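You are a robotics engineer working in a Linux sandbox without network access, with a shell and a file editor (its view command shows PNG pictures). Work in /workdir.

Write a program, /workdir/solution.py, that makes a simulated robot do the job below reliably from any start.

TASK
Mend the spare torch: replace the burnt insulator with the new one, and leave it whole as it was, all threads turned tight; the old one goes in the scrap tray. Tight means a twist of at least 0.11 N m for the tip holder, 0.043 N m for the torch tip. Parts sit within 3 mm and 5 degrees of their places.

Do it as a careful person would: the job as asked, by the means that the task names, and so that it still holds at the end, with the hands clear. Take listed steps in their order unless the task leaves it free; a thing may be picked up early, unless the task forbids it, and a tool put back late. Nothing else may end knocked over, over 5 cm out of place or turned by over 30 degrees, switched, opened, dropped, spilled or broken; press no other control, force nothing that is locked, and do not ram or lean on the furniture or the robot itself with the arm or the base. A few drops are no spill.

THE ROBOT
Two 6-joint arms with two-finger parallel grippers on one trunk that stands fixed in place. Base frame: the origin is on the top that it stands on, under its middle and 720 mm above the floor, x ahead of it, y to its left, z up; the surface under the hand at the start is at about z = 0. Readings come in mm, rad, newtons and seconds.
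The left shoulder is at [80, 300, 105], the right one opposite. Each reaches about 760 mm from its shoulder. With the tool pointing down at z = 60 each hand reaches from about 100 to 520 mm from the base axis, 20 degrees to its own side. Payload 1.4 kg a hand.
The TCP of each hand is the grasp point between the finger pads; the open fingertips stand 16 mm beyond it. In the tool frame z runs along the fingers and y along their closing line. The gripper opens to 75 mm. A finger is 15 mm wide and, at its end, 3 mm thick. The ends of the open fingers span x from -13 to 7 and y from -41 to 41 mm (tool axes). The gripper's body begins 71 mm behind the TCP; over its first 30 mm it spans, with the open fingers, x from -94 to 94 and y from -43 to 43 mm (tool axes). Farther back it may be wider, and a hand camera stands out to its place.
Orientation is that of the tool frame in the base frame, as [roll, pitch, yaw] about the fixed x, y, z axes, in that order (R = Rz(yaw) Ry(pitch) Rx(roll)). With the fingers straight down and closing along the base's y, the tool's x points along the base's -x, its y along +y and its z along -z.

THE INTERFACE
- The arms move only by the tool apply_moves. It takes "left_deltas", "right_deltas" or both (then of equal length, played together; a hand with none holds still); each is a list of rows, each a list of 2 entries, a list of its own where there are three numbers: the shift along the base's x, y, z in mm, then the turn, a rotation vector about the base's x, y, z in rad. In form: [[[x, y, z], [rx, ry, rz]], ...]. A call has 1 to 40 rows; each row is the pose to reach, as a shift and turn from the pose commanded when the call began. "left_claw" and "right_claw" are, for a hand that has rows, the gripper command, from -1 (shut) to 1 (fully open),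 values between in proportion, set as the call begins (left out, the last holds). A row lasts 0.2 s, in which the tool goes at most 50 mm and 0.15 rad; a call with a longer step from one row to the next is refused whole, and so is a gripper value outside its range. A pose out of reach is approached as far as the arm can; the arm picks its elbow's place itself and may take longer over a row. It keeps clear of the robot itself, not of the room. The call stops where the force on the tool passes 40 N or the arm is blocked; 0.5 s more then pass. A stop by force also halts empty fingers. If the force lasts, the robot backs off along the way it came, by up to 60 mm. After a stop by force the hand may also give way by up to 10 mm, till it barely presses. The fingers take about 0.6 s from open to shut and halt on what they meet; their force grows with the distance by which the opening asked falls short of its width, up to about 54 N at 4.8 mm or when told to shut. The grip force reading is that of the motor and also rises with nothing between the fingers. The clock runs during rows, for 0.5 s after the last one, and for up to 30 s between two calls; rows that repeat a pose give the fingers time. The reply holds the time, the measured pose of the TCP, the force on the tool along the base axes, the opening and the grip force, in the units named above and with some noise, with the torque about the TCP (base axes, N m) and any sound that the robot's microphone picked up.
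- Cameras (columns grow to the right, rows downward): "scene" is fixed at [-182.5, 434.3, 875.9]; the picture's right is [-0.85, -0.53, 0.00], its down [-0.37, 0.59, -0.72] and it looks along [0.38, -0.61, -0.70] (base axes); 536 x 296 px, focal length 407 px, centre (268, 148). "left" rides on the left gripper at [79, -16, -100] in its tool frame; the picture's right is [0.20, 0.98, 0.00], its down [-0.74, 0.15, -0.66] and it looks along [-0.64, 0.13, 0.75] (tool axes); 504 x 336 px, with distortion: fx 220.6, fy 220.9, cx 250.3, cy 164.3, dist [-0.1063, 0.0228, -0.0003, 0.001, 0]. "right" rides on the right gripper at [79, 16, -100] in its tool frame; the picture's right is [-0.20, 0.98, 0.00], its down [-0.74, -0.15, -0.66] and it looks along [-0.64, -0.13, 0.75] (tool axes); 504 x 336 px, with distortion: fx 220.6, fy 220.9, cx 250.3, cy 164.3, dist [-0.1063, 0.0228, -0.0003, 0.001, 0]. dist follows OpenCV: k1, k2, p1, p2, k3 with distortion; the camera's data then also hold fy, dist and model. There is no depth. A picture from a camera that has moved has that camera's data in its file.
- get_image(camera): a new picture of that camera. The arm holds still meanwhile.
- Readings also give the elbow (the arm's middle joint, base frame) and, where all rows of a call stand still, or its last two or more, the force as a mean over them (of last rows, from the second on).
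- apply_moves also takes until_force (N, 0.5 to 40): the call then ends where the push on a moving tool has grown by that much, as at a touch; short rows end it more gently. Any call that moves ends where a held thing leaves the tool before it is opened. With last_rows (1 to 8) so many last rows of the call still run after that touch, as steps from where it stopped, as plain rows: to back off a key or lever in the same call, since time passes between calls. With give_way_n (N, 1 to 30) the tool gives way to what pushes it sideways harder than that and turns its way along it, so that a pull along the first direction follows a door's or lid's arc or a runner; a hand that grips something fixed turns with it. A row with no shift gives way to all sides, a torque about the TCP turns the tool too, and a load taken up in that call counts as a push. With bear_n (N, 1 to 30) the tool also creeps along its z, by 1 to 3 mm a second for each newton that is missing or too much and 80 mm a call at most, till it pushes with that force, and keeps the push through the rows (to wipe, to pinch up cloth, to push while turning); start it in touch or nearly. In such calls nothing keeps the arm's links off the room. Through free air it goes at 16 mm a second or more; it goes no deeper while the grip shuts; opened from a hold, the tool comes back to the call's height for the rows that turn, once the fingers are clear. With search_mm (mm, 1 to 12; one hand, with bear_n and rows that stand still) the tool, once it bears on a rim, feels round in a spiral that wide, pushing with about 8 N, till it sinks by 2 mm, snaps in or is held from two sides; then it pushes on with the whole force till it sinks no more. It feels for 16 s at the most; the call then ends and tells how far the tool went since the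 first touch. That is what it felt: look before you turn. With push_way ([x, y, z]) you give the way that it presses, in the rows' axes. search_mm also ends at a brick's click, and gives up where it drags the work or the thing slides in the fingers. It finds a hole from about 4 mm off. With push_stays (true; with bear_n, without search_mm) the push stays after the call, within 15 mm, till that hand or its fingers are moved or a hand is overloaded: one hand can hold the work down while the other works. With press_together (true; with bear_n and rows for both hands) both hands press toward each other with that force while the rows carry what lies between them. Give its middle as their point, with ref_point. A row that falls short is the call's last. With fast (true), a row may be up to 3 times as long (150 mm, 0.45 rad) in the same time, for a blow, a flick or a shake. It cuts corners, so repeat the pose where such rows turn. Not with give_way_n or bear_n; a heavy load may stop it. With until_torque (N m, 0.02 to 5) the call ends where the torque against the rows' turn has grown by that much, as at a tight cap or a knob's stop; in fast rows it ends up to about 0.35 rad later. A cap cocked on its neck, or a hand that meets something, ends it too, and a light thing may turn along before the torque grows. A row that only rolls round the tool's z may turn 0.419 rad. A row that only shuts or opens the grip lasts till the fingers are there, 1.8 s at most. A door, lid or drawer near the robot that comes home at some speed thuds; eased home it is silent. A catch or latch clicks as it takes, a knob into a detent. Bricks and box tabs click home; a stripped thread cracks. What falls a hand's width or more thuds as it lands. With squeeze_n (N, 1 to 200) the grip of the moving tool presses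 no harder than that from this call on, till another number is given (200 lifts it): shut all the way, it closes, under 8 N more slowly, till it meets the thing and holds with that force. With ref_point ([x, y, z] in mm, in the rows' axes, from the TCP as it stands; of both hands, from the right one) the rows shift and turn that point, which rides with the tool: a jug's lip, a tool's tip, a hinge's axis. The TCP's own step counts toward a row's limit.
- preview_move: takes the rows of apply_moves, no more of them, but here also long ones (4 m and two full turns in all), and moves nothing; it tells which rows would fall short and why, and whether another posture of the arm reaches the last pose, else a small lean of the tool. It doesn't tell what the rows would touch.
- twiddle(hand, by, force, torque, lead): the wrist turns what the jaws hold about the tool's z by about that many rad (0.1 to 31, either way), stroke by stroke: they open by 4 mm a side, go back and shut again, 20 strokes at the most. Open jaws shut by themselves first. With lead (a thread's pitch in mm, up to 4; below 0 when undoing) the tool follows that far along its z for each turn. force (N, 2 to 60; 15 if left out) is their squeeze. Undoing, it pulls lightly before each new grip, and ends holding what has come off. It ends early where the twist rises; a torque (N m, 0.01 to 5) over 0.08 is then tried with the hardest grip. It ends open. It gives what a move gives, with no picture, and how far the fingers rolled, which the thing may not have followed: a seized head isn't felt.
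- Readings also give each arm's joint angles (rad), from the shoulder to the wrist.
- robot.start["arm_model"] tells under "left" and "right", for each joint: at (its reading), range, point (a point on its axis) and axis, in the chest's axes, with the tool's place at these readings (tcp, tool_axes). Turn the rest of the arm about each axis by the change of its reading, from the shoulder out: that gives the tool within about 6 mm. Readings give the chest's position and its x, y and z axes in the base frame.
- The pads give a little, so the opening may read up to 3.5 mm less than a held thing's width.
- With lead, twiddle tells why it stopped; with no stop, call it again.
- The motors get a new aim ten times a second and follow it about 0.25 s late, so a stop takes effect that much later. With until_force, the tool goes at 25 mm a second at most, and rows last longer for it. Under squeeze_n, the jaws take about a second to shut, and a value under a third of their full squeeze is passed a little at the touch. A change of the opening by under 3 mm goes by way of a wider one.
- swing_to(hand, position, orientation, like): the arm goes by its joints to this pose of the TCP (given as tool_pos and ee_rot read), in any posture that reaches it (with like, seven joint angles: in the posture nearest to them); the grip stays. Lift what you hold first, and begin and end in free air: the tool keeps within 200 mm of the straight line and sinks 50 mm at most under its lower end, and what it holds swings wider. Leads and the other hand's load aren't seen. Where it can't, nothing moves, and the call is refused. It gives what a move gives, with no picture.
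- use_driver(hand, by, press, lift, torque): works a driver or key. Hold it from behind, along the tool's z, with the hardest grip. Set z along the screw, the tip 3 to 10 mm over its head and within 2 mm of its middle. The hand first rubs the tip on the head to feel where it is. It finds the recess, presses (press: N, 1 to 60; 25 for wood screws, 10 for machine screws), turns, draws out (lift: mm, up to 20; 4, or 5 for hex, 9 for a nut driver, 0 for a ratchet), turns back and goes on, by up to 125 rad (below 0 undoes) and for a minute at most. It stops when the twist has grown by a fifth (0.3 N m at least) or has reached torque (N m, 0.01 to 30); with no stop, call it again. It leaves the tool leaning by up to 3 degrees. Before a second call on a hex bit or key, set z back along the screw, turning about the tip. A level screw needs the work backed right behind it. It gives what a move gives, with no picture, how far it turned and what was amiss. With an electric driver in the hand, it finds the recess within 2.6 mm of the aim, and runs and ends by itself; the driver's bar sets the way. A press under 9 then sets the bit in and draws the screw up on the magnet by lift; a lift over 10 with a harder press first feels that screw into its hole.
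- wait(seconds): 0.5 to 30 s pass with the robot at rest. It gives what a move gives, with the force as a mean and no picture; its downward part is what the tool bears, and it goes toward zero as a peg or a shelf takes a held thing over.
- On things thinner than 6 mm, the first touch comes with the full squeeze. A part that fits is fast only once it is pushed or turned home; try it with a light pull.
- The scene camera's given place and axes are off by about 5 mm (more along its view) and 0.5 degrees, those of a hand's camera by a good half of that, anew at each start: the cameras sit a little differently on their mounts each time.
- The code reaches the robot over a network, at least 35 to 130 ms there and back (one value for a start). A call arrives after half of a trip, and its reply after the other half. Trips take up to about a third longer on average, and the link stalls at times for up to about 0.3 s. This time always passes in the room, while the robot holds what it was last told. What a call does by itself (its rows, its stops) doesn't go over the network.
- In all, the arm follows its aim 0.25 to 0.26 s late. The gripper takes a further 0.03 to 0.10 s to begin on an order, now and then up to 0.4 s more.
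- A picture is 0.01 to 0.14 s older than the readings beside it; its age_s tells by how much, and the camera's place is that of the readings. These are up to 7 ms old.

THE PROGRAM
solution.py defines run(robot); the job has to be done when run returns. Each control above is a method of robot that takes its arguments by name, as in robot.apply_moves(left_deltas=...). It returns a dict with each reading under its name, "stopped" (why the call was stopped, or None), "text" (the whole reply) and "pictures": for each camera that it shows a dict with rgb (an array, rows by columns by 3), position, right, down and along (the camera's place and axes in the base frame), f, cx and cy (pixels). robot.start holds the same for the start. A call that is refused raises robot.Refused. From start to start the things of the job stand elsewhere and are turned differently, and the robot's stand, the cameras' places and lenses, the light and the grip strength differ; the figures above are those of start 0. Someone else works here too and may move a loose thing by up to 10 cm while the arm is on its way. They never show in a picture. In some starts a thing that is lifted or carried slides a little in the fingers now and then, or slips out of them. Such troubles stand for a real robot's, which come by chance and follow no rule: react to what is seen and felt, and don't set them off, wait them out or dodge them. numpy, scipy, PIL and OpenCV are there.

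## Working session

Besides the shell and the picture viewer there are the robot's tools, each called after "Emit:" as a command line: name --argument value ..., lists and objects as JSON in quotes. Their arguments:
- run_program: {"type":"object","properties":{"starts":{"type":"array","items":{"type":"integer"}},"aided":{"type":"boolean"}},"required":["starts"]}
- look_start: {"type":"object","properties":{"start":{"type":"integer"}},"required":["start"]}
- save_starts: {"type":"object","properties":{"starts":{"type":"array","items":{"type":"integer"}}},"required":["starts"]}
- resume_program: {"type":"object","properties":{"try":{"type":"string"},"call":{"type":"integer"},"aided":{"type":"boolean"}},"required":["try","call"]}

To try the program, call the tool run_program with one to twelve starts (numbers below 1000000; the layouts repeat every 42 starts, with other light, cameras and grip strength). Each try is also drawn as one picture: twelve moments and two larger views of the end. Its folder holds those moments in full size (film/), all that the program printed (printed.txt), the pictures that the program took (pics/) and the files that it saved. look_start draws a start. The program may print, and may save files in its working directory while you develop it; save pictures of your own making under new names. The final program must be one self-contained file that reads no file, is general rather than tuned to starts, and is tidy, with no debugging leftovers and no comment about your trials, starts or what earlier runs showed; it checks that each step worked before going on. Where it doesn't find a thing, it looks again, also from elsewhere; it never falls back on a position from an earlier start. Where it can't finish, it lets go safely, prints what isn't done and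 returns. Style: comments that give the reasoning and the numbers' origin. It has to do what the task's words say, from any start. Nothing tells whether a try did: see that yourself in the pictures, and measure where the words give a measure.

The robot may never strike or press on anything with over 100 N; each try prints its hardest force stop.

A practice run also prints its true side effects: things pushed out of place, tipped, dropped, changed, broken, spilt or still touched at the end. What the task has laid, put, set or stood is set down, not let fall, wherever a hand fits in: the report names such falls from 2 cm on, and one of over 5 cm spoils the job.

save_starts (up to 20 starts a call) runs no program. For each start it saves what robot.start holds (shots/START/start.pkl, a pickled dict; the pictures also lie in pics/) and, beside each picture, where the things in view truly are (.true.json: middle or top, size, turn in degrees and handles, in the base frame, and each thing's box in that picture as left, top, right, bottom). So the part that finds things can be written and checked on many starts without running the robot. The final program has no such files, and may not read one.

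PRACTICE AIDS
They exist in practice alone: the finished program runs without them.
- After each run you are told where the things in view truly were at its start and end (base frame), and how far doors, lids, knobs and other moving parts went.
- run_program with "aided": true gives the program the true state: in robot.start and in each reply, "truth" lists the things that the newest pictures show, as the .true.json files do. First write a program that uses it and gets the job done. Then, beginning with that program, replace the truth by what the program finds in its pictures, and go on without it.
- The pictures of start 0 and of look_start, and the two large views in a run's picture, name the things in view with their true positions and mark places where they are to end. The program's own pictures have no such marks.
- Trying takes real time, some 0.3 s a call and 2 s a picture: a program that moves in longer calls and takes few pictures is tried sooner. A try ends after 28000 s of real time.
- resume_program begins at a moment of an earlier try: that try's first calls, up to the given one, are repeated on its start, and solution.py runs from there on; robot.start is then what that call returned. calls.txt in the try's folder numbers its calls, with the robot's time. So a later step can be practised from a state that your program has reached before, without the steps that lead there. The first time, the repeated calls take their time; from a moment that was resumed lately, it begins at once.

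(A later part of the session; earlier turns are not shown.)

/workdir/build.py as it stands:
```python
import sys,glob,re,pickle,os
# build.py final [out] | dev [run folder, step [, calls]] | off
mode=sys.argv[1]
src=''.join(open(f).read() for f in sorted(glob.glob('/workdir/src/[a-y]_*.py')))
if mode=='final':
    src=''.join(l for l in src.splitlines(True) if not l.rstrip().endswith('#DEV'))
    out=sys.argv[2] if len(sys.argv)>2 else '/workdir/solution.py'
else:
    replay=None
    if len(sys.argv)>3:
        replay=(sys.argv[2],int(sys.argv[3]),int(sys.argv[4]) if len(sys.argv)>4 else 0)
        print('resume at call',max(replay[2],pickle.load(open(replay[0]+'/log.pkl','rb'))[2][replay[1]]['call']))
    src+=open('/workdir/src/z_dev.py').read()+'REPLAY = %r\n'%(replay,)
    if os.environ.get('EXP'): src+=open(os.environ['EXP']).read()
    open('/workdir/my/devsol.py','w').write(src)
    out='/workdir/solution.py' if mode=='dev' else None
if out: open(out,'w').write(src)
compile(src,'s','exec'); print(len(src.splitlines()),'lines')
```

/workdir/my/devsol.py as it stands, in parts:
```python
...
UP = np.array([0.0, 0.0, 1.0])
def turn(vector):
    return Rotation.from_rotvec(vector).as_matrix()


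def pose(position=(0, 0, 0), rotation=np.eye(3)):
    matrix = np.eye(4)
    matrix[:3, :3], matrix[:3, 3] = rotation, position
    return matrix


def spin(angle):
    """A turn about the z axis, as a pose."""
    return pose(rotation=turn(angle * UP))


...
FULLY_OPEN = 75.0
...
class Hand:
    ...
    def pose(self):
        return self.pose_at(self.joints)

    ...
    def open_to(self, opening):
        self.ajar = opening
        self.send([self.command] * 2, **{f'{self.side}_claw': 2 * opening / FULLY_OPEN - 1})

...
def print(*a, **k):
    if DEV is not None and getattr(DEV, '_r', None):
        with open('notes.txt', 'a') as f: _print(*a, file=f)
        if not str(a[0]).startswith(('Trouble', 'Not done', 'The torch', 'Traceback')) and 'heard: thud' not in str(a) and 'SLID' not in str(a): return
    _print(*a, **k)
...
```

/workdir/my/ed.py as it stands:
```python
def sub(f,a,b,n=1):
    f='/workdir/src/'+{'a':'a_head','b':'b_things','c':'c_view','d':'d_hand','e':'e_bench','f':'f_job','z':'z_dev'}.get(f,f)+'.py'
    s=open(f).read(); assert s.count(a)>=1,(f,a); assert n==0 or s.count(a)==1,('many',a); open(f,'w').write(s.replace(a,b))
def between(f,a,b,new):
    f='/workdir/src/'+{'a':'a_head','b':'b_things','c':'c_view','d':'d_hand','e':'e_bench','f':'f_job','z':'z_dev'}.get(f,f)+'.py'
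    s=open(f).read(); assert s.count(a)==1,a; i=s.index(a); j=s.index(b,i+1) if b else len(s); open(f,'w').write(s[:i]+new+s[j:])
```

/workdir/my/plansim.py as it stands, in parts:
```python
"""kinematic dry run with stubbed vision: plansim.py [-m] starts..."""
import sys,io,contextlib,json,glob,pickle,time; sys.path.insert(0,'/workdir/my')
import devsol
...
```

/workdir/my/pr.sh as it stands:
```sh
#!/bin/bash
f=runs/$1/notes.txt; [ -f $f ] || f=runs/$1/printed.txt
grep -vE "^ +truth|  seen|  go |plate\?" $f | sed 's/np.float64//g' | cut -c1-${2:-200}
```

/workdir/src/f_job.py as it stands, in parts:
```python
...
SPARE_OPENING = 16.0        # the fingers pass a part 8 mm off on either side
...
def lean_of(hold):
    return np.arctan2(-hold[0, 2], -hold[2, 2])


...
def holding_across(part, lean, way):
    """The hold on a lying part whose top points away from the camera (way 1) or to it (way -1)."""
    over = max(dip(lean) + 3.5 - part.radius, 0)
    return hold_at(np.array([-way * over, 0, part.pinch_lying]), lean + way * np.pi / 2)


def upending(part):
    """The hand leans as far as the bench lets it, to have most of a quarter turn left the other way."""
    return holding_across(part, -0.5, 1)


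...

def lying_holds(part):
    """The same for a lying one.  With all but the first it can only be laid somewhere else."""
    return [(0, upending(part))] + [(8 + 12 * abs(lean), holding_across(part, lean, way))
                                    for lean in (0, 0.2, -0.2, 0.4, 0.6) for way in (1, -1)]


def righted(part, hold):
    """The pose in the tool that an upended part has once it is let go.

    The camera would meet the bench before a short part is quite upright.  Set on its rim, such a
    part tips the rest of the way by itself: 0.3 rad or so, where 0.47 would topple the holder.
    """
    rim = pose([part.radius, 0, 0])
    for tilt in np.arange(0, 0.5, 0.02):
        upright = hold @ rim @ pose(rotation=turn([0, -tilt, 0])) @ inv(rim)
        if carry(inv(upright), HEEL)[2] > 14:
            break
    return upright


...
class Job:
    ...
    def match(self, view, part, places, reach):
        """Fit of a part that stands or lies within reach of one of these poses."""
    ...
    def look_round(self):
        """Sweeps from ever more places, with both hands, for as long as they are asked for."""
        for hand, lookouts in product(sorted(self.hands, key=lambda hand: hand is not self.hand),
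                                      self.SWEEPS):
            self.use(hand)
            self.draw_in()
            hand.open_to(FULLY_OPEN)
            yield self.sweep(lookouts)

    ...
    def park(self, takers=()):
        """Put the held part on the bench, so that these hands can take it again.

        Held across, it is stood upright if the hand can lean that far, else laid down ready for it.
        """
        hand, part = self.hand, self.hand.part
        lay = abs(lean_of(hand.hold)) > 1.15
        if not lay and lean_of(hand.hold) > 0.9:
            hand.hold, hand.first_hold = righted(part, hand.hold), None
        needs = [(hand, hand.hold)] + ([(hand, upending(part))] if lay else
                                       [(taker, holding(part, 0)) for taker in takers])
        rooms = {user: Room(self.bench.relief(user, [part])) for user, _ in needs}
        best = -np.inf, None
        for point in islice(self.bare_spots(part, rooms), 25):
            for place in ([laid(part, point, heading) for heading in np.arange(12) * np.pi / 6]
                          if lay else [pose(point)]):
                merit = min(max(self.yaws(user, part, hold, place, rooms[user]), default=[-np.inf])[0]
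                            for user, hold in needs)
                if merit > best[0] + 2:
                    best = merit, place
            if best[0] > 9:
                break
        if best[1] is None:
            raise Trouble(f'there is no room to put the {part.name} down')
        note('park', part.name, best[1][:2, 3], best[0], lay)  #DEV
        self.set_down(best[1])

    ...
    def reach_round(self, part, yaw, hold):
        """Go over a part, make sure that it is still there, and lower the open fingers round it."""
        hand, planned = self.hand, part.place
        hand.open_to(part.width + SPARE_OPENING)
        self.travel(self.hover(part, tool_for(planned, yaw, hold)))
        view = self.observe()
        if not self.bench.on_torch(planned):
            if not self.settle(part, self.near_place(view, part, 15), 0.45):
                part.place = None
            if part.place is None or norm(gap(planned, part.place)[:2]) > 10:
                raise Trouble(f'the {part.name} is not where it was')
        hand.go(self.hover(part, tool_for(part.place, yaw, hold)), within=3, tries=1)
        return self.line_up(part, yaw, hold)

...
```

```bash
cd /workdir && python - <<'EOF'
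import sys; sys.path.insert(0,'/workdir/my')
from ed import *
between('f',"def lying_holds","def righted",'''def lying_holds(part):
    """The same for a lying one.  With all but the first it can only be laid somewhere else.

    Near the torch the hand may have to come askew, or rolled about the part: the pads square it up.
    """
    holds, middle = [(0, upending(part))], pose(part.pinch_lying * UP)
    for skew, roll, lean, way in product((0, 0.4, -0.4), (0, 0.3, -0.3),
                                         (0, 0.2, -0.2, 0.4, -0.4, 0.6), (1, -1)):
        aslant = middle @ pose(rotation=turn([skew, 0, 0])) @ spin(roll) @ inv(middle)
        holds.append((8 + 12 * (abs(lean) + abs(skew) + 2 * abs(roll)),
                      holding_across(part, lean, way) @ inv(aslant)))
    return holds


''')
sub('f','''        lay = abs(lean_of(hand.hold)) > 1.15
''','''        lay = not -0.5 < lean_of(hand.hold) < 1.12
''')
EOF
python build.py off; (timeout 570 python my/plansim.py -d 0 1 2 3 4 5 6 7 8 9 > my/o1.txt 2>&1 &  timeout 570 python my/plansim.py -d 10 11 12 14 15 16 17 18 19 20 > my/o2.txt 2>&1; wait); cut -c1-330 my/o1.txt my/o2.txt | uniq
```

```text
1835 lines
0  | nozzle:r0.1 DROP[ 58. -27.  14.]L tip:r-0.0 gas:r0.0 burnt:r0.1 new:r0.0 gas:r0.0 tip:r0.0 | calls 97 hit 0 minclear 9.0 8s
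     Trouble CRASH Traceback (most recent call last):
1  | nozzle:r0.1 tip:r0.0 DROP[-69.  -3.   9.]L gas:r0.0 burnt:r0.3 new:r0.0 gas:r0.0 tip:r2.2 tip:r1.1 tip:r0.0 | calls 118 hit 0 minclear 9.0 17s
     Trouble CRASH Traceback (most recent call last):
2  | nozzle:r0.1 tip:r-0.0 gas:r-0.0 DROP[  -1. -105.   11.]L burnt:r-0.0 new:r0.0 gas:r-1.4 gas:r1.1 gas:r0.2 tip:r0.0 | calls 118 hit 0 minclear 9.0 11s
     Trouble CRASH Traceback (most recent call last):
3  | nozzle:r0.1 tip:r-0.0 gas:r0.0 burnt:r0.2 DROP[ 4. 83. 11.]L burnt:l1.5 burnt:r-1.4 burnt:r1.1 burnt:r0.2 new:r0.0 gas:r0.0 tip:r0.0 | calls 153 hit 0 minclear 9.0 20s
     Trouble CRASH Traceback (most recent call last):
4  | nozzle:r0.1 tip:r-0.0 gas:r-0.0 burnt:r0.3 new:r0.0 DROP[ 3. 62. 11.]L new:r1.6 new:r1.1 new:r0.0 gas:r0.1 tip:r0.0 | calls 128 hit 0 minclear 9.0 15s
     Trouble CRASH Traceback (most recent call last):
5  | nozzle:r0.1 DROP[ 17. -84.  14.]L tip:r0.0 gas:r0.0 burnt:r0.3 new:r0.0 gas:r0.3 tip:r-0.0 | calls 105 hit 0 minclear 9.0 9s
     Trouble CRASH Traceback (most recent call last):
6  | nozzle:r0.1 tip:r0.0 DROP[-58. -39.   9.]L gas:r0.0 burnt:r0.4 new:r0.0 gas:r0.0 tip:r-1.8 tip:r1.1 tip:r0.0 | calls 119 hit 0 minclear 9.0 14s
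     Trouble CRASH Traceback (most recent call last):
7  | nozzle:r0.1 tip:r-0.0 gas:r0.0 DROP[77. -8. 11.]L burnt:r0.1 new:r-0.0 gas:r1.8 gas:r1.1 gas:r0.0 tip:r-0.0 | calls 118 hit 0 minclear 9.0 15s
     Trouble CRASH Traceback (most recent call last):
8  | nozzle:r0.1 tip:r-0.0 gas:r-0.0 burnt:r-0.0 DROP[-55.  23.   6.]S burnt:r-0.0 new:r0.6 gas:r0.0 tip:r0.0 | calls 107 hit 0 minclear 9.0 16s
     Trouble CRASH Traceback (most recent call last):
9  | nozzle:r0.1 tip:r-0.0 gas:r0.0 burnt:r0.3 new:l0.5 DROP[-79. 158.   6.]S new:l-0.0 gas:r0.0 tip:r0.0 | calls 137 hit 0 minclear 9.0 11s
     Trouble CRASH Traceback (most recent call last):
10  | nozzle:r0.1 DROP[-118.  -66.   14.]L tip:r0.0 gas:r0.0 burnt:r0.3 new:r0.0 gas:r0.0 tip:r0.0 | calls 105 hit 0 minclear 9.0 13s
     Trouble CRASH Traceback (most recent call last):
11  | nozzle:r0.1 tip:r-0.0 DROP[  34. -222.    9.]L gas:r0.0 burnt:r0.0 new:r0.3 gas:r0.0 tip:r1.1 tip:r0.0 | calls 116 hit 1 minclear 9.0 13s
     Trouble CRASH Traceback (most recent call last):
12 Not done: fitting the gas diffuser, screwing the tip holder  | nozzle:r0.1 tip:r-0.0 gas:r-0.0 DROP[ 79. -28.  11.]L burnt:r0.3 new:r0.1 | calls 124 hit 0 minclear 9.0 11s
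     Trouble in fitting the gas diffuser: neither hand has a way to move the gas diffuser.
14  | nozzle:r0.1 tip:r0.0 gas:r0.0 burnt:r0.3 new:r0.0 DROP[58. 57.  6.]S new:r0.0 gas:r0.0 tip:r0.0 | calls 107 hit 0 minclear 9.0 8s
     Trouble CRASH Traceback (most recent call last):
15  | nozzle:r0.1 DROP[110. -50.  14.]L tip:r-0.0 gas:r0.0 burnt:r0.3 new:r0.4 gas:r0.0 tip:r0.0 | calls 97 hit 0 minclear 9.0 9s
     Trouble CRASH Traceback (most recent call last):
16  | nozzle:r0.1 tip:r-0.0 DROP[70. 91.  9.]L gas:r0.0 burnt:r0.0 new:r0.0 gas:r0.0 tip:r-1.4 tip:r1.1 tip:r0.0 | calls 119 hit 0 minclear 6.0 10s
     Trouble CRASH Traceback (most recent call last):
17  | nozzle:r0.1 tip:r-0.0 gas:r0.0 DROP[81. 26. 11.]L burnt:r0.3 new:r0.0 gas:r-1.2 gas:r1.1 gas:r0.0 tip:r0.0 | calls 118 hit 2 minclear 6.0 16s
     Trouble CRASH Traceback (most recent call last):
18  | nozzle:r0.1 tip:r0.0 gas:r0.0 burnt:r0.4 DROP[-13. 139.   6.]S burnt:r0.3 new:r0.0 gas:r-0.0 tip:r0.0 | calls 120 hit 0 minclear 9.0 20s
     Trouble CRASH Traceback (most recent call last):
19  | nozzle:r0.1 tip:r0.0 gas:r0.0 burnt:r0.0 new:r0.2 DROP[ 61. 114.  11.]L new:r-1.6 new:r1.1 new:r0.0 gas:r0.0 tip:r0.0 | calls 141 hit 0 minclear 9.0 14s
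     Trouble CRASH Traceback (most recent call last):
20  | nozzle:r0.1 DROP[87. 32. 14.]L tip:r-0.0 gas:r0.0 burnt:r0.3 new:r0.0 gas:r0.0 tip:r0.0 | calls 97 hit 0 minclear 9.0 7s
     Trouble CRASH Traceback (most recent call last):
```

```bash
cd /workdir && timeout 300 python my/plansim.py -d -v 0 2>&1 | tail -22 | cut -c1-200; timeout 300 python my/plansim.py -d -v 17 2>&1 | grep -B3 HIT | cut -c1-160
```

```text
    ~~~~^^
  File "/workdir/my/devsol.py", line 1665, in fit_holder
    self.pinch(part, last)
    ~~~~~~~~~~^^^^^^^^^^^^
  File "/workdir/my/plansim.py", line 74, in pinch
    def pinch(j,p,y): j.hand.opening=p.width; return _pinch(j,p,y)
                                                     ~~~~~~^^^^^^^
  File "/workdir/my/devsol.py", line 1402, in pinch
    if not hand.grips(part):
           ~~~~~~~~~~^^^^^^
  File "/workdir/my/plansim.py", line 64, in <lambda>
    Hand.grips=lambda h,p: p.name=='torch tip' or (W[p.name] is None if h.part else norm(middle_of(p,W[p.name])-h.pose[:3,3])<45)
                                                                                         ~~~~~~~~~^^^^^^^^^^^^^
  File "/workdir/my/devsol.py", line 863, in middle_of
    return carry(place, part.height / 2 * UP)
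  File "/workdir/my/devsol.py", line 48, in carry
    return points @ frame[:3, :3].T + frame[:3, 3]
                    ~~~~~^^^^^^^^
TypeError: 'NoneType' object is not subscriptable

0  | nozzle:r0.1 DROP[ 58. -27.  14.]L tip:r-0.0 gas:r0.0 burnt:r0.1 new:r0.0 gas:r0.0 tip:r0.0 | calls 97 hit 0 minclear 9.0 6s
     Trouble CRASH Traceback (most recent call last):
Trouble in taking the gas diffuser off: (dropped).
[   0] FIND gas diffuser
[   0] travel [80.71 26.22 91.  ] clear 6 at 221.00 221.00 6
[   0] HIT
--
[   0] travel [  52.11 -321.58   57.21] clear 9 at 139.43 139.43 41
[   0]   lowered [-0. -0. -5.] [-0.4, -0.3, -1.2] [0.0, 0.03, 0.0]
[   0] travel [  57. -321.   91.] clear 9 at 233.00 233.00 23
[   0] HIT
```

```bash
cd /workdir && sed -i "s/(W\[p.name\] is None if h.part else norm/(W[p.name] is None if h.part or W[p.name] is None else norm/" my/plansim.py && python - <<'EOF'
import sys; sys.path.insert(0,'/workdir/my')
from ed import *
sub('f','''        hand.open_to(FULLY_OPEN)
        first = max''','''        hand.open_to(part.width + SPARE_OPENING)
        first = max''')
EOF
python build.py dev; (timeout 570 python my/plansim.py -d 0 5 10 15 20 11 17 > my/o1.txt 2>&1 &  timeout 570 python my/plansim.py -d 25 30 35 40 21 26 31 > my/o2.txt 2>&1; wait); cut -c1-330 my/o1.txt my/o2.txt | uniq
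```

```text
1835 lines
0 The torch is mended. | nozzle:r0.1 DROP[ 58. -27.  14.]L tip:r-0.0 gas:r0.0 burnt:r0.1 new:r0.0 gas:r0.0 tip:r0.0 nozzle:r1.6 nozzle:r1.1 nozzle:r0.1 | calls 149 hit 0 minclear 9.0 13s
5 The torch is mended. | nozzle:r0.1 DROP[ 17. -84.  14.]L tip:r0.0 gas:r0.0 burnt:r0.3 new:r0.0 gas:r0.3 tip:r-0.0 nozzle:r1.6 nozzle:r1.1 nozzle:r0.2 | calls 158 hit 0 minclear 9.0 12s
10 The torch is mended. | nozzle:r0.1 DROP[-118.  -66.   14.]L tip:r0.0 gas:r0.0 burnt:r0.3 new:r0.0 gas:r0.0 tip:r0.0 nozzle:r-1.6 nozzle:r1.1 nozzle:r0.1 | calls 158 hit 0 minclear 9.0 18s
15 The torch is mended. | nozzle:r0.1 DROP[110. -50.  14.]L tip:r-0.0 gas:r0.0 burnt:r0.3 new:r0.4 gas:r0.0 tip:r0.0 nozzle:r-1.6 nozzle:r1.1 nozzle:r0.1 | calls 149 hit 0 minclear 9.0 16s
20 The torch is mended. | nozzle:r0.1 DROP[87. 32. 14.]L tip:r-0.0 gas:r0.0 burnt:r0.3 new:r0.0 gas:r0.0 tip:r0.0 nozzle:r-1.6 nozzle:r1.1 nozzle:r0.1 | calls 149 hit 0 minclear 9.0 11s
11 The torch is mended. | nozzle:r0.1 tip:r-0.0 DROP[  34. -222.    9.]L gas:r0.0 burnt:r0.0 new:r0.3 gas:r0.0 tip:r1.1 tip:r0.0 nozzle:r0.1 | calls 147 hit 0 minclear 9.0 16s
17 The torch is mended. | nozzle:r0.1 tip:r-0.0 gas:r0.0 DROP[81. 26. 11.]L burnt:r0.3 new:r0.0 gas:r-1.2 gas:r1.1 gas:r0.0 tip:r0.0 nozzle:r0.3 | calls 149 hit 0 minclear 9.0 13s
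25 The torch is mended. | nozzle:r0.1 DROP[  6. 123.  14.]L tip:r-0.0 gas:r0.0 burnt:r0.2 new:r0.0 gas:r0.0 tip:r0.0 nozzle:r2.0 nozzle:r1.1 nozzle:r0.1 | calls 149 hit 0 minclear 9.0 10s
30 The torch is mended. | nozzle:r0.1 DROP[ 29. -82.  14.]L tip:r-0.0 gas:r-0.0 burnt:r0.3 new:r0.0 gas:r0.0 tip:r0.0 nozzle:r-1.6 nozzle:r1.1 nozzle:r0.1 | calls 149 hit 0 minclear 9.0 15s
35 The torch is mended. | nozzle:r0.1 DROP[ 163. -112.   14.]L tip:r0.0 gas:r0.0 burnt:r0.4 new:r0.1 gas:r0.0 tip:r0.0 nozzle:r1.1 nozzle:r0.1 | calls 140 hit 0 minclear 9.0 11s
40 Not done: fitting the new insulator, fitting the gas diffuse | nozzle:r0.1 DROP[  84. -255.   14.]L tip:r-0.0 gas:r-0.0 burnt:r0.3 | calls 142 hit 0 minclear 9.0 32s
     Trouble in fitting the new insulator: the left hand has no free way to [ 97.  64. 140.].
21 The torch is mended. | nozzle:r0.1 tip:r-0.0 DROP[ 216. -275.    9.]L gas:r0.0 burnt:r0.3 new:r0.0 gas:r0.0 tip:r1.1 tip:r0.0 nozzle:r0.1 | calls 147 hit 0 minclear 6.0 24s
26 The torch is mended. | nozzle:r0.1 tip:r-0.0 DROP[-53.  77.   9.]L gas:r0.0 burnt:r0.3 new:r0.0 gas:r0.0 tip:r-1.6 tip:r1.1 tip:r0.0 nozzle:r0.1 | calls 149 hit 0 minclear 9.0 10s
31 The torch is mended. | nozzle:r0.1 tip:r-0.0 DROP[ 79. -69.   9.]L gas:r0.0 burnt:r0.0 new:r0.2 gas:r-0.0 tip:r-1.6 tip:r1.1 tip:r-0.0 nozzle:r0.1 | calls 150 hit 0 minclear 9.0 16s
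```

Emit:
run_program --starts '[48,50,51,46]' --aided true

```text
start 48: the program ran to its end; ended at 667 s after 346 calls; force stops 0; side effects: none; picture: runs/028_start48/film.png
truly, at the start (base frame, mm): new insulator middle [319.0, 75.0, 6.0], turned -176.0 degrees; torch nozzle middle [215.0, -55.0, 94.0], turned -90.0 degrees; scrap tray top [270.0, 185.0, 4.0], turned -90.0 degrees; scrap tray middle [270.0, 185.0, 14.0], turned -90.0 degrees; leaflet middle [541.0, 43.0, 133.0], turned -71.0 degrees
truly, at the end (base frame, mm): torch nozzle middle [215.0, -55.0, 94.0], turned -87.0 degrees; burnt insulator middle [276.0, 194.0, 10.0], turned -81.0 degrees; scrap tray top [270.0, 185.0, 4.0], turned -90.0 degrees; scrap tray middle [270.0, 185.0, 14.0], turned -90.0 degrees
The torch is mended.

start 50: the program ran to its end; ended at 669 s after 304 calls; force stops 0; side effects: none; picture: runs/028_start50/film.png
truly, at the start (base frame, mm): new insulator middle [275.0, -81.0, 6.0], turned -69.0 degrees; torch nozzle middle [215.0, -105.0, 94.0], turned -90.0 degrees; scrap tray top [196.0, 59.0, 4.0], turned 53.0 degrees; leaflet middle [464.0, -162.0, 133.0], turned -76.0 degrees; scrap tray middle [196.0, 59.0, 14.0], turned 53.0 degrees
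truly, at the end (base frame, mm): torch nozzle middle [215.0, -105.0, 94.0], turned -148.0 degrees; leaflet middle [464.0, -162.0, 133.0], turned -76.0 degrees; scrap tray middle [196.0, 59.0, 14.0], turned 53.0 degrees
The torch is mended.

start 51: the program ran to its end; ended at 742 s after 410 calls; force stops 0; side effects: none; picture: runs/028_start51/film.png
truly, at the start (base frame, mm): new insulator middle [62.0, 88.0, 6.0], turned 68.0 degrees; torch nozzle middle [165.0, -5.0, 94.0], turned -90.0 degrees; scrap tray top [228.0, 171.0, 4.0], turned 80.0 degrees; leaflet middle [516.0, -127.0, 133.0], turned -85.0 degrees; scrap tray middle [228.0, 171.0, 14.0], turned 80.0 degrees
truly, at the end (base frame, mm): new insulator middle [165.0, -5.0, 68.0], turned 42.0 degrees; gas diffuser middle [165.0, -5.0, 83.0], turned -92.0 degrees; tip holder middle [237.0, -40.0, 9.0], turned 99.0 degrees; torch tip middle [256.0, -37.0, 9.0], turned 99.0 degrees; torch nozzle middle [263.0, -75.0, 44.0], turned -112.0 degrees; scrap tray top [228.0, 171.0, 4.0], turned 80.0 degrees; scrap tray middle [228.0, 171.0, 14.0], turned 80.0 degrees; leaflet middle [516.0, -127.0, 133.0], turned -85.0 degrees
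Trouble in taking the tip holder off: the right hand was stopped (stopped in row 14 (right hand): the held thing left the tool; the commanded pose is now the measured one).
Trouble in fitting the new insulator: the right hand cannot reach [ 78. 104.  58.].
Trouble in fitting the gas diffuser: the fingers could not be set round the gas diffuser.
Trouble in screwing the tip holder tight: neither hand has a way to move the tip holder.
Trouble in screwing the tip holder tight: neither hand has a way to move the tip holder.
Trouble in screwing the tip holder tight: neither hand has a way to move the tip holder.
Trouble in screwing the tip holder tight: neither hand has a way to move the tip holder.
Trouble in screwing the tip holder tight: neither hand has a way to move the tip holder.
Trouble in screwing the tip holder tight: neither hand has a way to move the tip holder.
Trouble in screwing the tip holder tight: neither hand has a way to move the tip holder.
Not done: screwing the tip holder tight, making sure that the tip is tight, fitting the nozzle, clearing the hands

start 46: the program ran to its end; ended at 1136 s after 604 calls; force stops 1, the hardest at 40 N; side effects: none; picture: runs/028_start46/film.png
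truly, at the start (base frame, mm): new insulator middle [277.0, -80.0, 6.0], turned 145.0 degrees; torch nozzle middle [215.0, -105.0, 94.0], turned -90.0 degrees; scrap tray top [187.0, 93.0, 4.0], turned -152.0 degrees; leaflet middle [469.0, -65.0, 133.0], turned -98.0 degrees; scrap tray middle [187.0, 93.0, 14.0], turned -152.0 degrees
truly, at the end (base frame, mm): torch nozzle middle [215.0, -105.0, 94.0], turned -89.0 degrees; burnt insulator middle [194.0, 99.0, 10.0], turned -27.0 degrees; scrap tray top [187.0, 93.0, 4.0], turned -151.0 degrees; scrap tray middle [187.0, 93.0, 14.0], turned -151.0 degrees; leaflet middle [469.0, -65.0, 133.0], turned -98.0 degrees
Trouble in taking the tip holder off: the right hand was stopped (out of reach).
Trouble in fitting the new insulator: the fingers could not be set round the new insulator.
Trouble in fitting the new insulator: the fingers could not be set round the new insulator.
Trouble in fitting the new insulator: the fingers could not be set round the new insulator.
Trouble in fitting the new insulator: the fingers could not be set round the new insulator.
Trouble in fitting the new insulator: the right hand was stopped (stopped in row 4 (right hand): the force on the tool passed its limit at 40 N (the readings are from after the stop); the commanded pose is now the measured one).
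The torch is mended.
```

```bash
cd /workdir; my/pr.sh 028_start51 170 | awk '/STEP 2/{f=1} f' | grep -v "  match.*False" | sed -n '28,135p'
```

```text
[  95]   off by [ 1.6  -1.04 -1.06 -0.12 -0.17 -0.12]
[  95]   on torch tip holder [-0.13 -0.16 95.78] 0.68 141
[  97]   shut 16.80 39.70
[  98]   turned 16.80 [0.04, 0.01, -0.01] [-0.1, 0.7, -2.3] rose 8.86
[ 100]   held tip holder [ 0.31  0.12 -0.21] 0.58 96 | slid [ 3.28  9.42 11.8 ] 0.43 108 opening 16.80
[ 100] park tip holder [ 273. -183.] 15.00 False
[ 100] SET DOWN tip holder
[ 100] travel [  95.08 -192.69   59.87] clear 9 at 131.74 129.87 25
[ 101]   STOPPED ['stopped in row 14 (right hand): the held thing left the tool; the commanded pose is now the measured one']
Trouble in taking the tip holder off: the right hand was stopped (stopped in row 14 (right hand): the held thing left the tool; the commanded pose is now the measured one
[ 103] FIND tip holder
[ 104]   match tip holder  [-71.38 214.28  23.  ] 0.27 30 True
[ 104]   match tip holder lying [-79.91 207.     9.2 ] 0.19 48 True
[ 104]   match tip holder  [ 68.43 -40.35  23.  ] 0.35 69 True
[ 104]   match tip holder lying [ 60.08 -38.53   9.2 ] 0.37 82 True
[ 104]   match tip holder  [   7.19 -129.25   23.  ] 0.18 88 True
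[ 104]   match tip holder lying [  -6.45 -126.42    9.2 ] 0.31 108 True
[ 104]   match tip holder  [ -97.15 -188.31   23.  ] 0.12 108 True
[ 104]   match tip holder lying [-105.24 -199.58    9.2 ] 0.74 50 True
[ 104] travel [ -28.22 -188.27  160.  ] clear 15 at 130.41 160.00 18
[ 119]   match tip holder  [ 87.05 110.08  23.  ] 0.25 40 True
[ 119]   match tip holder lying [ 91.2  120.86   9.2 ] 0.40 35 True
[ 119]   match tip holder  [ 71.15 -42.24  23.  ] 0.20 51 True
[ 119]   match tip holder lying [ 83.28 -35.29   9.2 ] 0.82 50 True
[ 119]   match tip holder  [-11.88 -21.82  29.19] 0.32 53 True
[ 119]   match tip holder lying [ -3.84 -43.06  35.2 ] 0.47 59 True
[ 119]   match tip holder  [-124.72   36.86   23.  ] 0.47 57 True
[ 119]   match tip holder lying [-125.     53.74    9.2 ] 0.52 52 True
[ 119]   match tip holder  [ -15.88 -149.59   23.  ] 0.25 67 True
[ 119]   match tip holder lying [  -5.37 -125.68    9.2 ] 0.30 70 True
[ 119]   match tip holder  [ 269.29 -339.24   23.  ] 0.26 50 True
[ 119]   match tip holder lying [ 269.76 -326.29    9.2 ] 0.40 55 True
[ 119]   match tip holder  [ 92.75 113.39  23.  ] 0.16 25 True
[ 119]   match tip holder lying [118.83 144.33   9.2 ] 0.36 22 True
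[ 119]   match tip holder  [ 69.11 -41.87  23.  ] 0.35 48 True
[ 119]   match tip holder lying [ 82.76 -36.35   9.2 ] 0.84 44 True
[ 119]   match tip holder  [ -6.01 -19.91  29.19] 0.40 52 True
[ 119]   match tip holder lying [-11.37 -29.41  35.2 ] 0.49 57 True
[ 119]   match tip holder  [ -15.05 -130.95   23.  ] 0.25 59 True
[ 119]   match tip holder lying [  -0.39 -126.05    9.2 ] 0.42 62 True
[ 119]   match tip holder  [54.15 92.33 23.  ] 0.14 37 True
[ 119]   match tip holder lying [ 61.42 124.44   9.2 ] 0.23 39 True
[ 119]   match tip holder  [ 33.15 185.24  27.  ] 0.40 57 True
[ 119]   match tip holder lying [ 34.94 215.19  13.2 ] 0.32 44 True
[ 119]   match tip holder  [ 68.03 -42.5   23.  ] 0.25 48 True
[ 119]   match tip holder lying [ 59.39 -38.66   9.2 ] 0.52 60 True
[ 119]   match tip holder  [-69.98 173.22  23.  ] 0.30 64 True
[ 119]   match tip holder lying [-70.6  225.01   9.2 ] 0.38 29 True
[ 119]   match tip holder  [-19.4  -33.31  29.19] 0.29 72 True
[ 119]   match tip holder lying [-20.67 -48.62  35.2 ] 0.42 89 True
[ 119]   match tip holder  [   3.35 -150.54   23.  ] 0.22 68 True
[ 119]   match tip holder lying [  10.16 -136.76    9.2 ] 0.40 75 True
[ 119]   match tip holder lying [-136.81   56.3     9.2 ] 0.27 62 True
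[ 119]   match tip holder  [ -16.01 -151.67   23.  ] 0.36 66 True
[ 119]   match tip holder lying [  -8.53 -156.16    9.2 ] 0.30 74 True
[ 119]   match tip holder  [ 68.02 -39.56  23.  ] 0.23 91 True
[ 119]   match tip holder lying [ 80.67 -33.66   9.2 ] 0.58 91 True
[ 119]   match tip holder  [   2.61 -158.53   23.  ] 0.45 42 True
[ 119]   match tip holder lying [   8.26 -138.11    9.2 ] 0.37 62 True
[ 120] travel [ 82.76 -36.35  91.  ] clear 9 at 190.47 116.00 15
[ 122]   match tip holder  [ 94.82 125.3   23.  ] 0.44 70 True
[ 122]   match tip holder lying [ 78.09 114.32  13.2 ] 0.49 72 True
[ 122]   match tip holder  [ 68.88 -39.84  23.  ] 0.30 92 True
[ 122]   match tip holder lying [ 82.51 -36.57   9.2 ] 0.79 89 True
[ 122] STEP 3 taking the gas diffuser off cpu 12.81
[ 122] plan gas diffuser ('right', (15.0), 'lean', (0.0), 'swing', (0.0))
[ 122] TAKE gas diffuser
[ 123] travel [  0.   0. 128.] clear 9 at 128.37 128.37 12
[ 129]   off by [-0.93 -0.77  1.4   0.2  -0.08 -1.37]
[ 131]   shut 19.90 21.10
[ 133]   held gas diffuser [-0.4   0.29 -0.41] 0.73 96 | slid [  1.33  13.22 -12.7 ] 0.35 112 opening 19.90
[ 133] park gas diffuser [ 273. -183.] 15.00 False
[ 133] SET DOWN gas diffuser
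[ 133] travel [  95.94 -192.22   57.61] clear 9 at 130.25 127.61 14
[ 135]   held gas diffuser [-0.54  0.34 -0.49] 0.64 96 | slid [-0.71  0.45 -0.88] 0.65 96 opening 19.90
[ 136]   lowered [-2.07  2.3  -2.27] [-1.0, 1.4, 8.4] [-0.04, -0.02, -0.01]
[ 140]   match gas diffuser  [  92.42 -188.47    8.73] 0.90 113 True
[ 140] STEP 4 scrapping the burnt insulator cpu 14.08
[ 140] plan burnt insulator ('right', (6.6), 'lean', (0.2), 'swing', (0.0))
[ 140] TAKE burnt insulator
[ 141] travel [ -0.7   -1.86 128.  ] clear 9 at 128.00 128.00 14
[ 146]   off by [-0.55  0.4  -0.58 -0.03  0.17 -0.81]
[ 148]   shut 19.90 20.60
[ 150]   held burnt insulator [-1.06  0.76  0.07] 0.67 90 | slid [ -0.14  -4.43 -10.05] 0.53 93 opening 19.90
[ 150] travel [ 69.97 177.91  62.38] clear 9 at 132.38 132.38 21
[ 152]   held burnt insulator [-1.14  0.8   0.15] 0.63 89 | slid [-1.22  1.18  5.41] 0.59 87 opening 19.90
[ 152] tray? [ 70.3  178.51   2.63] 0.69 293
[ 152] SET DOWN burnt insulator
[ 153]   lowered [-1.78 -1.59  0.37] [-1.3, 2.0, 10.3] [0.01, -0.01, -0.01]
[ 157]   match burnt insulator  [ 67.22 180.14  12.37] 0.77 113 True
[ 157] STEP 5 fitting the new insulator cpu 17.41
[ 157] plan new insulator ('right', (7.1), 'lean', (0.3), 'swing', (1.43))
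[ 157] TAKE new insulator
[ 158] travel [-96.57  96.03  58.  ] clear 9 at 167.92 167.92 38
[ 161]   match new insulator  [-101.73   95.25    6.  ] 0.99 110 True
Trouble in fitting the new insulator: the right hand cannot reach [ 78. 104.  58.].
[ 164] travel [ -62.64 -169.37  160.  ] clear 3 at 110.01 160.00 26
[ 179] plan new insulator ('left', (0.7), 'lean', (0.0), 'swing', (0.78))
[ 179] TAKE new insulator
[ 179] travel [ -58.68 -170.98  160.  ] clear 15 at 189.36 160.00 4
[ 184] mount [  81.98  -17.31 -101.66] 0.79 111
[ 196] travel [-44.79 111.33 140.  ] clear 15 at 190.24 140.00 7
[ 198] travel [-14.93  37.11 140.  ] clear 15 at 139.84 140.00 7
[ 201] travel [-101.73   95.25   58.  ] clear 15 at 139.31 128.00 12
[ 203]   match new insulator  [-101.55   93.72    6.  ] 0.99 101 True
[ 206]   match new insulator  [-101.65   93.44    6.  ] 0.98 122 True
[ 206]   off by [-0.01 -0.14  1.4  -0.08  0.04  0.03]
[ 208]   shut 19.50 26.20
```

```bash
cd /workdir && grep -A3 "\[ 101\]" runs/028_start51/notes.txt | cut -c1-330 | tail -3;  grep "\[ 104\]   seen" runs/028_start51/notes.txt; my/pr.sh 028_start51 170 | awk '/STEP 6/{f=1} f' | head -34; echo ======; my/pr.sh 028_start46 170 | grep -B12 -A10 "out of reach" | head -40
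```

```text
Trouble in taking the tip holder off: the right hand was stopped (stopped in row 14 (right hand): the held thing left the tool; the commanded pose is now the measured one).
[ 103] FIND tip holder
         truth new insulator [62.0, 88.0, 6.0]; gas diffuser [165.0, -5.0, 83.0]; tip holder [237.0, -40.0, 9.0] tilt 90; torch nozzle [263.0, -75.0, 44.0]; burnt insulator [165.0, -5.0, 68.0]; scrap tray [228.0, 171.0, 14.0]
[ 104]   seen [ 0.34  0.42 -0.67  0.16  0.03 -0.08] 0.99 217 at [ 58.94 -69.57 130.41]
[ 224] STEP 6 fitting the gas diffuser cpu 27.10
[ 224] plan gas diffuser ('right', (15.0), 'lean', (0.0), 'swing', (0.0))
[ 224] TAKE gas diffuser
[ 224] travel [-61.17 151.6  160.  ] clear 9 at 128.13 160.00 12
[ 228] travel [  92.42 -188.47   58.  ] clear 9 at 192.39 113.00 22
[ 230]   match gas diffuser  [  95.4  -188.95    8.73] 0.82 109 True
[ 235]   match gas diffuser  [  97.65 -186.89    8.73] 0.67 129 True
[ 235]   off by [ 5.33  2.73 -3.09  0.53 -0.74 -0.07]
[ 239]   match gas diffuser  [  97.6  -186.64    8.73] 0.67 129 True
[ 239]   off by [ 5.07  2.78 -3.02  0.54 -0.86 -0.06]
[ 243]   match gas diffuser  [  97.75 -186.67    8.73] 0.65 130 True
[ 243]   off by [ 5.12  2.66 -3.02  0.54 -0.86 -0.01]
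[ 247]   match gas diffuser  [  97.39 -186.44    8.73] 0.65 131 True
[ 247]   off by [ 4.94  2.52 -2.69  0.51 -0.81 -0.07]
[ 251]   match gas diffuser  [  97.4  -186.56    8.73] 0.65 131 True
[ 251]   off by [ 4.85  2.59 -2.72  0.57 -0.91 -0.  ]
[ 255]   match gas diffuser  [  97.03 -187.02    8.73] 0.69 131 True
[ 255]   off by [ 4.59  2.51 -2.49  0.63 -1.13  0.12]
Trouble in fitting the gas diffuser: the fingers could not be set round the gas diffuser.
[ 258] travel [  13.55 -235.3   160.  ] clear 9 at 115.37 160.00 7
[ 273] plan gas diffuser ('right', (15.0), 'lean', (0.0), 'swing', (0.0))
[ 273] TAKE gas diffuser
[ 274] travel [  97.03 -187.02   58.  ] clear 9 at 186.14 113.00 13
[ 276]   match gas diffuser  [  93.07 -189.28    8.73] 0.97 120 True
[ 281]   match gas diffuser  [  93.86 -188.16    8.73] 0.95 136 True
[ 281]   off by [ 1.08  0.85  1.28  0.08 -0.16 -0.18]
[ 283]   shut 19.90 21.00
[ 285]   held gas diffuser [-0.05 -1.06  0.49] 0.66 95 | slid [ 0.31 -1.53  0.93] 0.66 95 opening 19.90
[ 285] PUT ON gas diffuser
[ 285] travel [ -0.24  -0.63 130.91] clear 9 at 123.53 130.91 14
[ 287]   held gas diffuser [-0.3  -0.81  0.56] 0.77 95 | slid [ 0.05 -1.16  1.19] 0.77 95 opening 19.90
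[ 290]   held gas diffuser [-0.37 -0.79  0.5 ] 0.79 95 | slid [ 0.16 -1.34  1.21] 0.80 95 opening 19.90
[ 290]   off by [-0.39 -0.38  1.4  -0.16 -0.07  0.07]
[ 293]   held gas diffuser [-0.25 -0.96  0.49] 0.71 95 | slid [ 4.38 11.23 -6.28] 0.42 114 opening 19.90
======
[  77]   on torch tip holder [-0.93 -0.19 93.96] 0.66 143
[  79]   shut 16.50 43.30
[  81]   turned 16.50 [0.28, -0.37, -0.04] [0.4, -0.4, -9.5] rose 1.33
[  87]   off by [-0.52 -0.01 -0.93 -0.16 -0.21  0.13]
[  87]   on torch tip holder [-0.64 -0.24 94.8 ] 0.66 141
[  89]   shut 16.50 40.60
[  91]   turned 16.50 [0.03, -0.02, -0.01] [0.2, 0.1, -2.1] rose 8.07
[  93]   held tip holder [ 0.12  0.64 -0.25] 0.70 93 | slid [6.04 4.35 9.81] 0.45 111 opening 16.50
[  93] park tip holder [ 123. -105.] 11.10 False
[  93] SET DOWN tip holder
[  93] travel [-106.37   -2.13   59.84] clear 15 at 144.84 144.84 17
[  95]   held tip holder [ 0.18  0.02 -0.98] 0.76 93 | slid [-0.03  0.17 -1.19] 0.78 94 opening 16.50
[  96]   STOPPED ["right hand out of reach, approached as far as the arm can: row 13 (row 13: the arm would meet the robot's body; short by 5.0 mm and 0.0 rad)"]
Trouble in taking the tip holder off: the right hand was stopped (out of reach).
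[  97] park tip holder [ 294. -336.] 15.00 False
[  97] SET DOWN tip holder
[  97] travel [  64.86 -233.14   59.21] clear 15 at 132.08 132.08 40
[ 100]   held tip holder [ 0.07  0.26 -0.81] 0.81 94 | slid [-0.2   0.54 -0.91] 0.81 94 opening 16.50
[ 101]   lowered [-1.44 -1.05  0.42] [2.2, -1.7, 12.2] [0.0, -0.03, 0.01]
[ 105]   match tip holder  [  61.61 -234.88   25.42] 0.76 96 True
[ 105] travel [ -21.42 -221.15  160.  ] clear 15 at 127.77 160.00 8
[ 120] STEP 3 taking the gas diffuser off cpu 9.21
[ 120] plan gas diffuser ('right', (15.0), 'lean', (0.0), 'swing', (0.0))
[ 120] TAKE gas diffuser
```

```bash
cd /workdir && my/pr.sh 028_start46 150 | awk '/STEP 5/{f=1} /STEP 6/{f=0} f' | grep -v "travel\|TAKE" | awk 'NR<36 || NR>75'
```

```text
[ 160] STEP 5 fitting the new insulator cpu 16.05
[ 160] plan new insulator ('right', (4.4), 'lean', (0.0), 'swing', (0.52))
[ 163]   match new insulator  [61.78 25.04  6.  ] 0.88 108 True
[ 168]   match new insulator  [61.69 25.17  6.  ] 0.85 121 True
[ 168]   off by [ 2.49  2.26 -4.77  0.43 -0.41 -0.17]
[ 172]   match new insulator  [61.6  25.18  6.  ] 0.85 121 True
[ 172]   off by [ 2.44  2.29 -4.79  0.34 -0.39 -0.19]
[ 176]   match new insulator  [61.61 25.17  6.  ] 0.88 121 True
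[ 176]   off by [ 2.44  2.29 -4.75  0.35 -0.41 -0.15]
[ 180]   match new insulator  [61.63 25.17  6.  ] 0.88 121 True
[ 180]   off by [ 2.44  2.3  -4.78  0.34 -0.4  -0.12]
[ 184]   match new insulator  [61.56 25.17  6.  ] 0.88 121 True
[ 184]   off by [ 2.42  2.29 -4.79  0.34 -0.37 -0.12]
[ 188]   match new insulator  [61.6  25.18  6.  ] 0.88 121 True
[ 188]   off by [ 2.46  2.33 -4.76  0.35 -0.39 -0.08]
Trouble in fitting the new insulator: the fingers could not be set round the new insulator.
[ 206] plan new insulator ('right', (4.4), 'lean', (0.0), 'swing', (0.52))
[ 209]   match new insulator  [61.75 25.15  6.  ] 0.93 111 True
[ 214]   match new insulator  [61.58 24.98  6.  ] 0.88 121 True
[ 214]   off by [ 2.63  2.71 -4.88  0.35 -0.25 -0.01]
[ 218]   match new insulator  [61.62 25.17  6.  ] 0.88 121 True
[ 218]   off by [ 2.76  2.88 -5.14  0.44 -0.08 -0.01]
[ 222]   match new insulator  [61.63 25.33  6.  ] 0.91 121 True
[ 222]   off by [ 2.77  2.98 -5.12  0.5  -0.36 -0.09]
[ 226]   match new insulator  [61.66 25.39  6.  ] 0.91 121 True
[ 226]   off by [ 2.81  3.04 -5.22  0.55 -0.31 -0.04]
[ 230]   match new insulator  [61.67 25.47  6.  ] 0.92 121 True
[ 230]   off by [ 2.85  3.1  -5.26  0.62 -0.33 -0.05]
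[ 234]   match new insulator  [61.66 25.34  6.  ] 0.92 121 True
[ 234]   off by [ 2.77  2.99 -5.12  0.55 -0.51 -0.02]
Trouble in fitting the new insulator: the fingers could not be set round the new insulator.
[ 252] plan new insulator ('right', (4.4), 'lean', (0.0), 'swing', (0.52))
[ 255]   match new insulator  [63.93 23.84  6.  ] 0.64 104 True
[ 260]   match new insulator  [65.48 28.12  6.  ] 0.59 116 True
[ 260]   off by [ 1.99  6.83 -8.92  1.01  0.24  0.14]
[ 387]   shut 19.90 22.10
[ 389]   held new insulator [-0.68  0.94  0.08] 0.84 93 | slid [-1.77  2.31 -0.74] 0.88 93 opening 19.90
[ 389] PUT ON new insulator
[ 391]   held new insulator [-0.76  1.01 -0.12] 0.76 93 | slid [-2.97  3.6  -2.8 ] 0.85 93 opening 19.90
[ 394]   held new insulator [-0.78  1.02 -0.07] 0.86 93 | slid [-2.56  3.25 -2.06] 0.86 95 opening 19.90
[ 394]   off by [ 2.    0.77 -2.03  0.09 -0.75  0.  ]
[ 397]   held new insulator [-0.81  0.99 -0.04] 0.88 93 | slid [-2.72  3.43 -2.22] 0.88 94 opening 19.90
[ 397]   off by [ 1.02  0.37 -1.55  0.49 -0.46 -0.14]
[ 400]   held new insulator [-0.92  0.96  0.39] 0.88 92 | slid [-2.    2.59  0.04] 0.91 92 opening 19.90
[ 400]   off by [ 2.01  0.69 -1.85  0.55 -0.87 -0.2 ]
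[ 403]   held new insulator [-0.83  0.84  0.48] 0.88 92 | slid [-1.93  2.5   0.14] 0.89 92 opening 19.90
[ 403]   off by [ 1.32  0.75 -0.99  0.43 -0.53 -0.01]
[ 406]   held new insulator [-0.82  0.89  0.62] 0.93 92 | slid [-1.91  2.53  0.24] 0.92 92 opening 19.90
[ 406]   off by [ 0.81  0.12 -0.29  0.17 -0.22  0.03]
[ 407]   lowered [ 0.16  0.67 -5.37] [-0.3, 0.0, 0.6] [-0.04, 0.01, -0.05]
[ 408]   lowered [-0.16  1.09 -1.89] [-0.3, -1.3, 7.5] [-0.12, 0.03, 0.03]
[ 412]   on torch new insulator [ 0.06  0.16 61.73] 0.75 105
```

```bash
cd /workdir && grep -v "  match" runs/028_start46/notes.txt | awk '/^\[ 252\] plan/{f=1} /^\[ 389\]/{f=0} f' | sed 's/truth.*\(new insulator [^;]*\).*/T \1/' | grep -v "T new insulator .277.0, -80.0, 6.0.$" | cut -c1-140 | awk 'NR<14 || /Trouble|STOPPED|plan|T new|shut/' | uniq | head -50; grep -n "^ *96\b\|^96" runs/028_start46/calls.txt | cut -c1-300
```

```text
[ 252] plan new insulator ('right', np.float64(4.4), 'lean', np.float64(0.0), 'swing', np.float64(0.52))
[ 252] TAKE new insulator
[ 253] travel [61.66 25.34 58.  ] clear 9 at 178.88 113.00 12
[ 255]   plate? [445.98 -88.24   0.  ] [ 414.57 -120.61    3.  ] 0.39 352
[ 255]   plate? [244.16 -88.71   0.  ] [ 227.9  -103.56    1.35] 1.00 131
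[ 255]   plate? [242.13 597.09   0.  ] [209.13 564.09  15.  ] 0.00 0
[ 255]   plate? [424.41 -94.86   0.  ] [ 450.04 -107.7     8.61] 0.34 233
[ 255]   plate? [245.38 -95.28   0.  ] [227.77 -68.36  18.65] 0.15 259
[ 255]   plate? [467.56 -81.62   0.  ] [ 458.66 -108.28    1.23] 0.35 252
[ 255]   plate? [242.95 -82.15   0.  ] [229.65 -93.91 -16.36] 0.76 172
[ 255]   seen [ 0.97 -2.77 12.94 -7.29  0.97 -0.79] 0.76 172 at [61.14 21.69 53.5 ]
      go [2.8 2.1 4.5] -> [-1.4  1.  10.9  0.4  0.3 -0.1]
      go [ -1.4   1.  -27.6] -> [ 1.2  1.9 -9.   1.1  0.2  0.1]
Trouble in fitting the new insulator: the fingers could not be set round the new insulator.
[ 298] plan new insulator ('right', np.float64(4.4), 'lean', np.float64(0.0), 'swing', np.float64(0.52))
Trouble in fitting the new insulator: the fingers could not be set round the new insulator.
[ 344] plan new insulator ('right', np.float64(4.4), 'lean', np.float64(0.0), 'swing', np.float64(0.52))
[ 349]   STOPPED ['stops so far: 1, the hardest at 40 N', 'stopped in row 4 (right hand): the force on the tool passed its limit at 40 N (th
Trouble in fitting the new insulator: the right hand was stopped (stopped in row 4 (right hand): the force on the tool passed its limit at 4
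[ 367] plan new insulator ('right', np.float64(4.3), 'lean', np.float64(0.2), 'swing', np.float64(-0.78))
[ 387]   shut 19.90 22.10
         T new insulator [276.0, -81.0, 41.0]
96:96 212.2 s apply_moves
```

```bash
cd /workdir && cat > my/seen.py <<'EOF'
import sys,re,os,numpy as np
np.set_printoptions(linewidth=200,precision=2,suppress=True)
R=[];N=[]
for run in sys.argv[1:]:
    f=f'runs/{run}/notes.txt'; f=f if os.path.exists(f) else f'runs/{run}/printed.txt'
    for l in open(f):
        m=re.match(r'\[ *(\d+)\]   seen \[(.*?)\] (\S+) (\d+) at \[(.*?)\]',l)
        if m:
            g=np.array(m[2].split(),float); at=np.array(m[5].split(),float)
            R.append((run,int(m[1]),norm:=np.linalg.norm(g[:3]),g[2],np.linalg.norm(g[3:5]),float(m[3]),int(m[4]),at))
        m=re.match(r'\[ *(\d+)\]   seen no plate (\S+) (\d+)',l)
        if m and int(m[3])>120: N.append((run,m[1],m[2],m[3]))
for r in R:
    if r[1]>22 and (r[2]>4.5 or r[4]>1.6 or r[5]<.85): print(r[0],r[1],np.array(r[2:7]),r[7])
print(len(R),N)
EOF
python my/seen.py 026_start16 027_start{43,48,49,50,64} 028_start{46,48,50,51} | head -70
```

```text
027_start43 294 [  0.68   0.17   0.19   0.77 129.  ] [  58.53 -256.99   64.24]
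027_start48 160 [ 33.72   6.76   2.84   0.68 178.  ] [-17.96 270.31 196.76]
027_start48 170 [  3.25   0.18   0.16   0.71 163.  ] [-27.82 322.35 188.72]
027_start48 212 [  0.55   0.31   0.43   0.72 164.  ] [-29.51 323.76 191.  ]
027_start48 214 [  4.67  -1.07   0.94   0.65 172.  ] [-90.18 247.94 187.94]
027_start49 134 [  0.99   0.82   0.1    0.84 190.  ] [  2.92 -86.21  59.84]
027_start49 157 [  1.27   0.87   0.69   0.73 187.  ] [  2.3  -86.99  58.62]
027_start49 202 [  1.35   0.1    0.17   0.74 197.  ] [  7.11 -81.72  58.54]
027_start49 209 [  3.02   2.02   3.48   0.77 168.  ] [  6.23 -83.61  52.28]
027_start49 211 [  3.54  -1.93   2.13   0.99 175.  ] [ -0.56  -5.7  127.93]
027_start49 260 [  8.41  -4.54   3.83   0.87 291.  ] [ 75.31 -91.41  15.37]
027_start49 262 [  2.48   2.09   0.58   0.83 311.  ] [ 76.14 -95.46  22.77]
027_start49 264 [  1.19  -0.62   0.17   0.81 314.  ] [ 75.88 -93.9   19.12]
027_start64 160 [ 18.4    3.55   2.63   0.82 236.  ] [ 12.36 213.09 190.25]
027_start64 162 [  1.92  -1.68   0.8    0.8  148.  ] [-80.33 164.82 187.21]
028_start46 255 [ 13.27  12.94   7.35   0.76 172.  ] [61.14 21.69 53.5 ]
028_start46 290 [ 12.51 -11.92   7.33   0.99 289.  ] [ -22.51 -194.55  163.95]
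028_start46 370 [  1.91   0.03   0.2    0.8  231.  ] [59.01 26.93 51.12]
028_start46 375 [  2.05   0.17   0.28   0.84 235.  ] [58.87 27.25 17.78]
028_start46 383 [  0.41  -0.39   0.17   0.84 212.  ] [61.83 26.07 18.09]
028_start46 385 [  1.11   0.68   0.14   0.82 266.  ] [59.13 24.22 20.55]
028_start46 389 [  0.78  -0.48   0.2    0.81 226.  ] [58.69 24.77 56.49]
028_start50 277 [  3.11  -0.95   0.45   0.82 142.  ] [  62.31 -170.32   32.23]
028_start51 23 [  5.72   1.3    0.48   0.98 225.  ] [  4.63  -4.61 167.11]
028_start51 143 [  5.38   2.17   0.39   1.   277.  ] [ -2.44  -7.27 129.88]
028_start51 192 [ 18.85   3.98   3.07   0.82 225.  ] [ 21.17 215.53 192.38]
028_start51 194 [  2.96  -0.77   0.73   0.83 137.  ] [-101.62  146.94  189.19]
028_start51 230 [  6.89   6.12   3.09   0.93 174.  ] [  93.28 -184.73   65.8 ]
028_start51 269 [  4.7   -0.54   2.11   0.99 203.  ] [  10.6  -228.86  184.19]
028_start51 287 [  5.65  -0.51   1.2    1.   325.  ] [  1.93  -5.49 127.26]
670 [('027_start43', '10', '0.40', '187'), ('027_start48', '172', '0.64', '169'), ('027_start48', '187', '0.59', '144'), ('027_start48', '202', '0.59', '144'), ('027_start49', '10', '0.50', '206'), ('027_start64', '158', '0.58', '153'), ('028_start46', '10', '0.46', '169'), ('028_start46', '260', '0.57', '177'), ('028_start46', '264', '0.58', '172'), ('028_start46', '268', '0.43', '134'), ('028_start46', '272', '0.52', '256'), ('028_start46', '276', '0.51', '252'), ('028_start46', '280', '0.50', '138'), ('028_start46', '347', '0.43', '307'), ('028_start51', '10', '0.52', '211')]
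```

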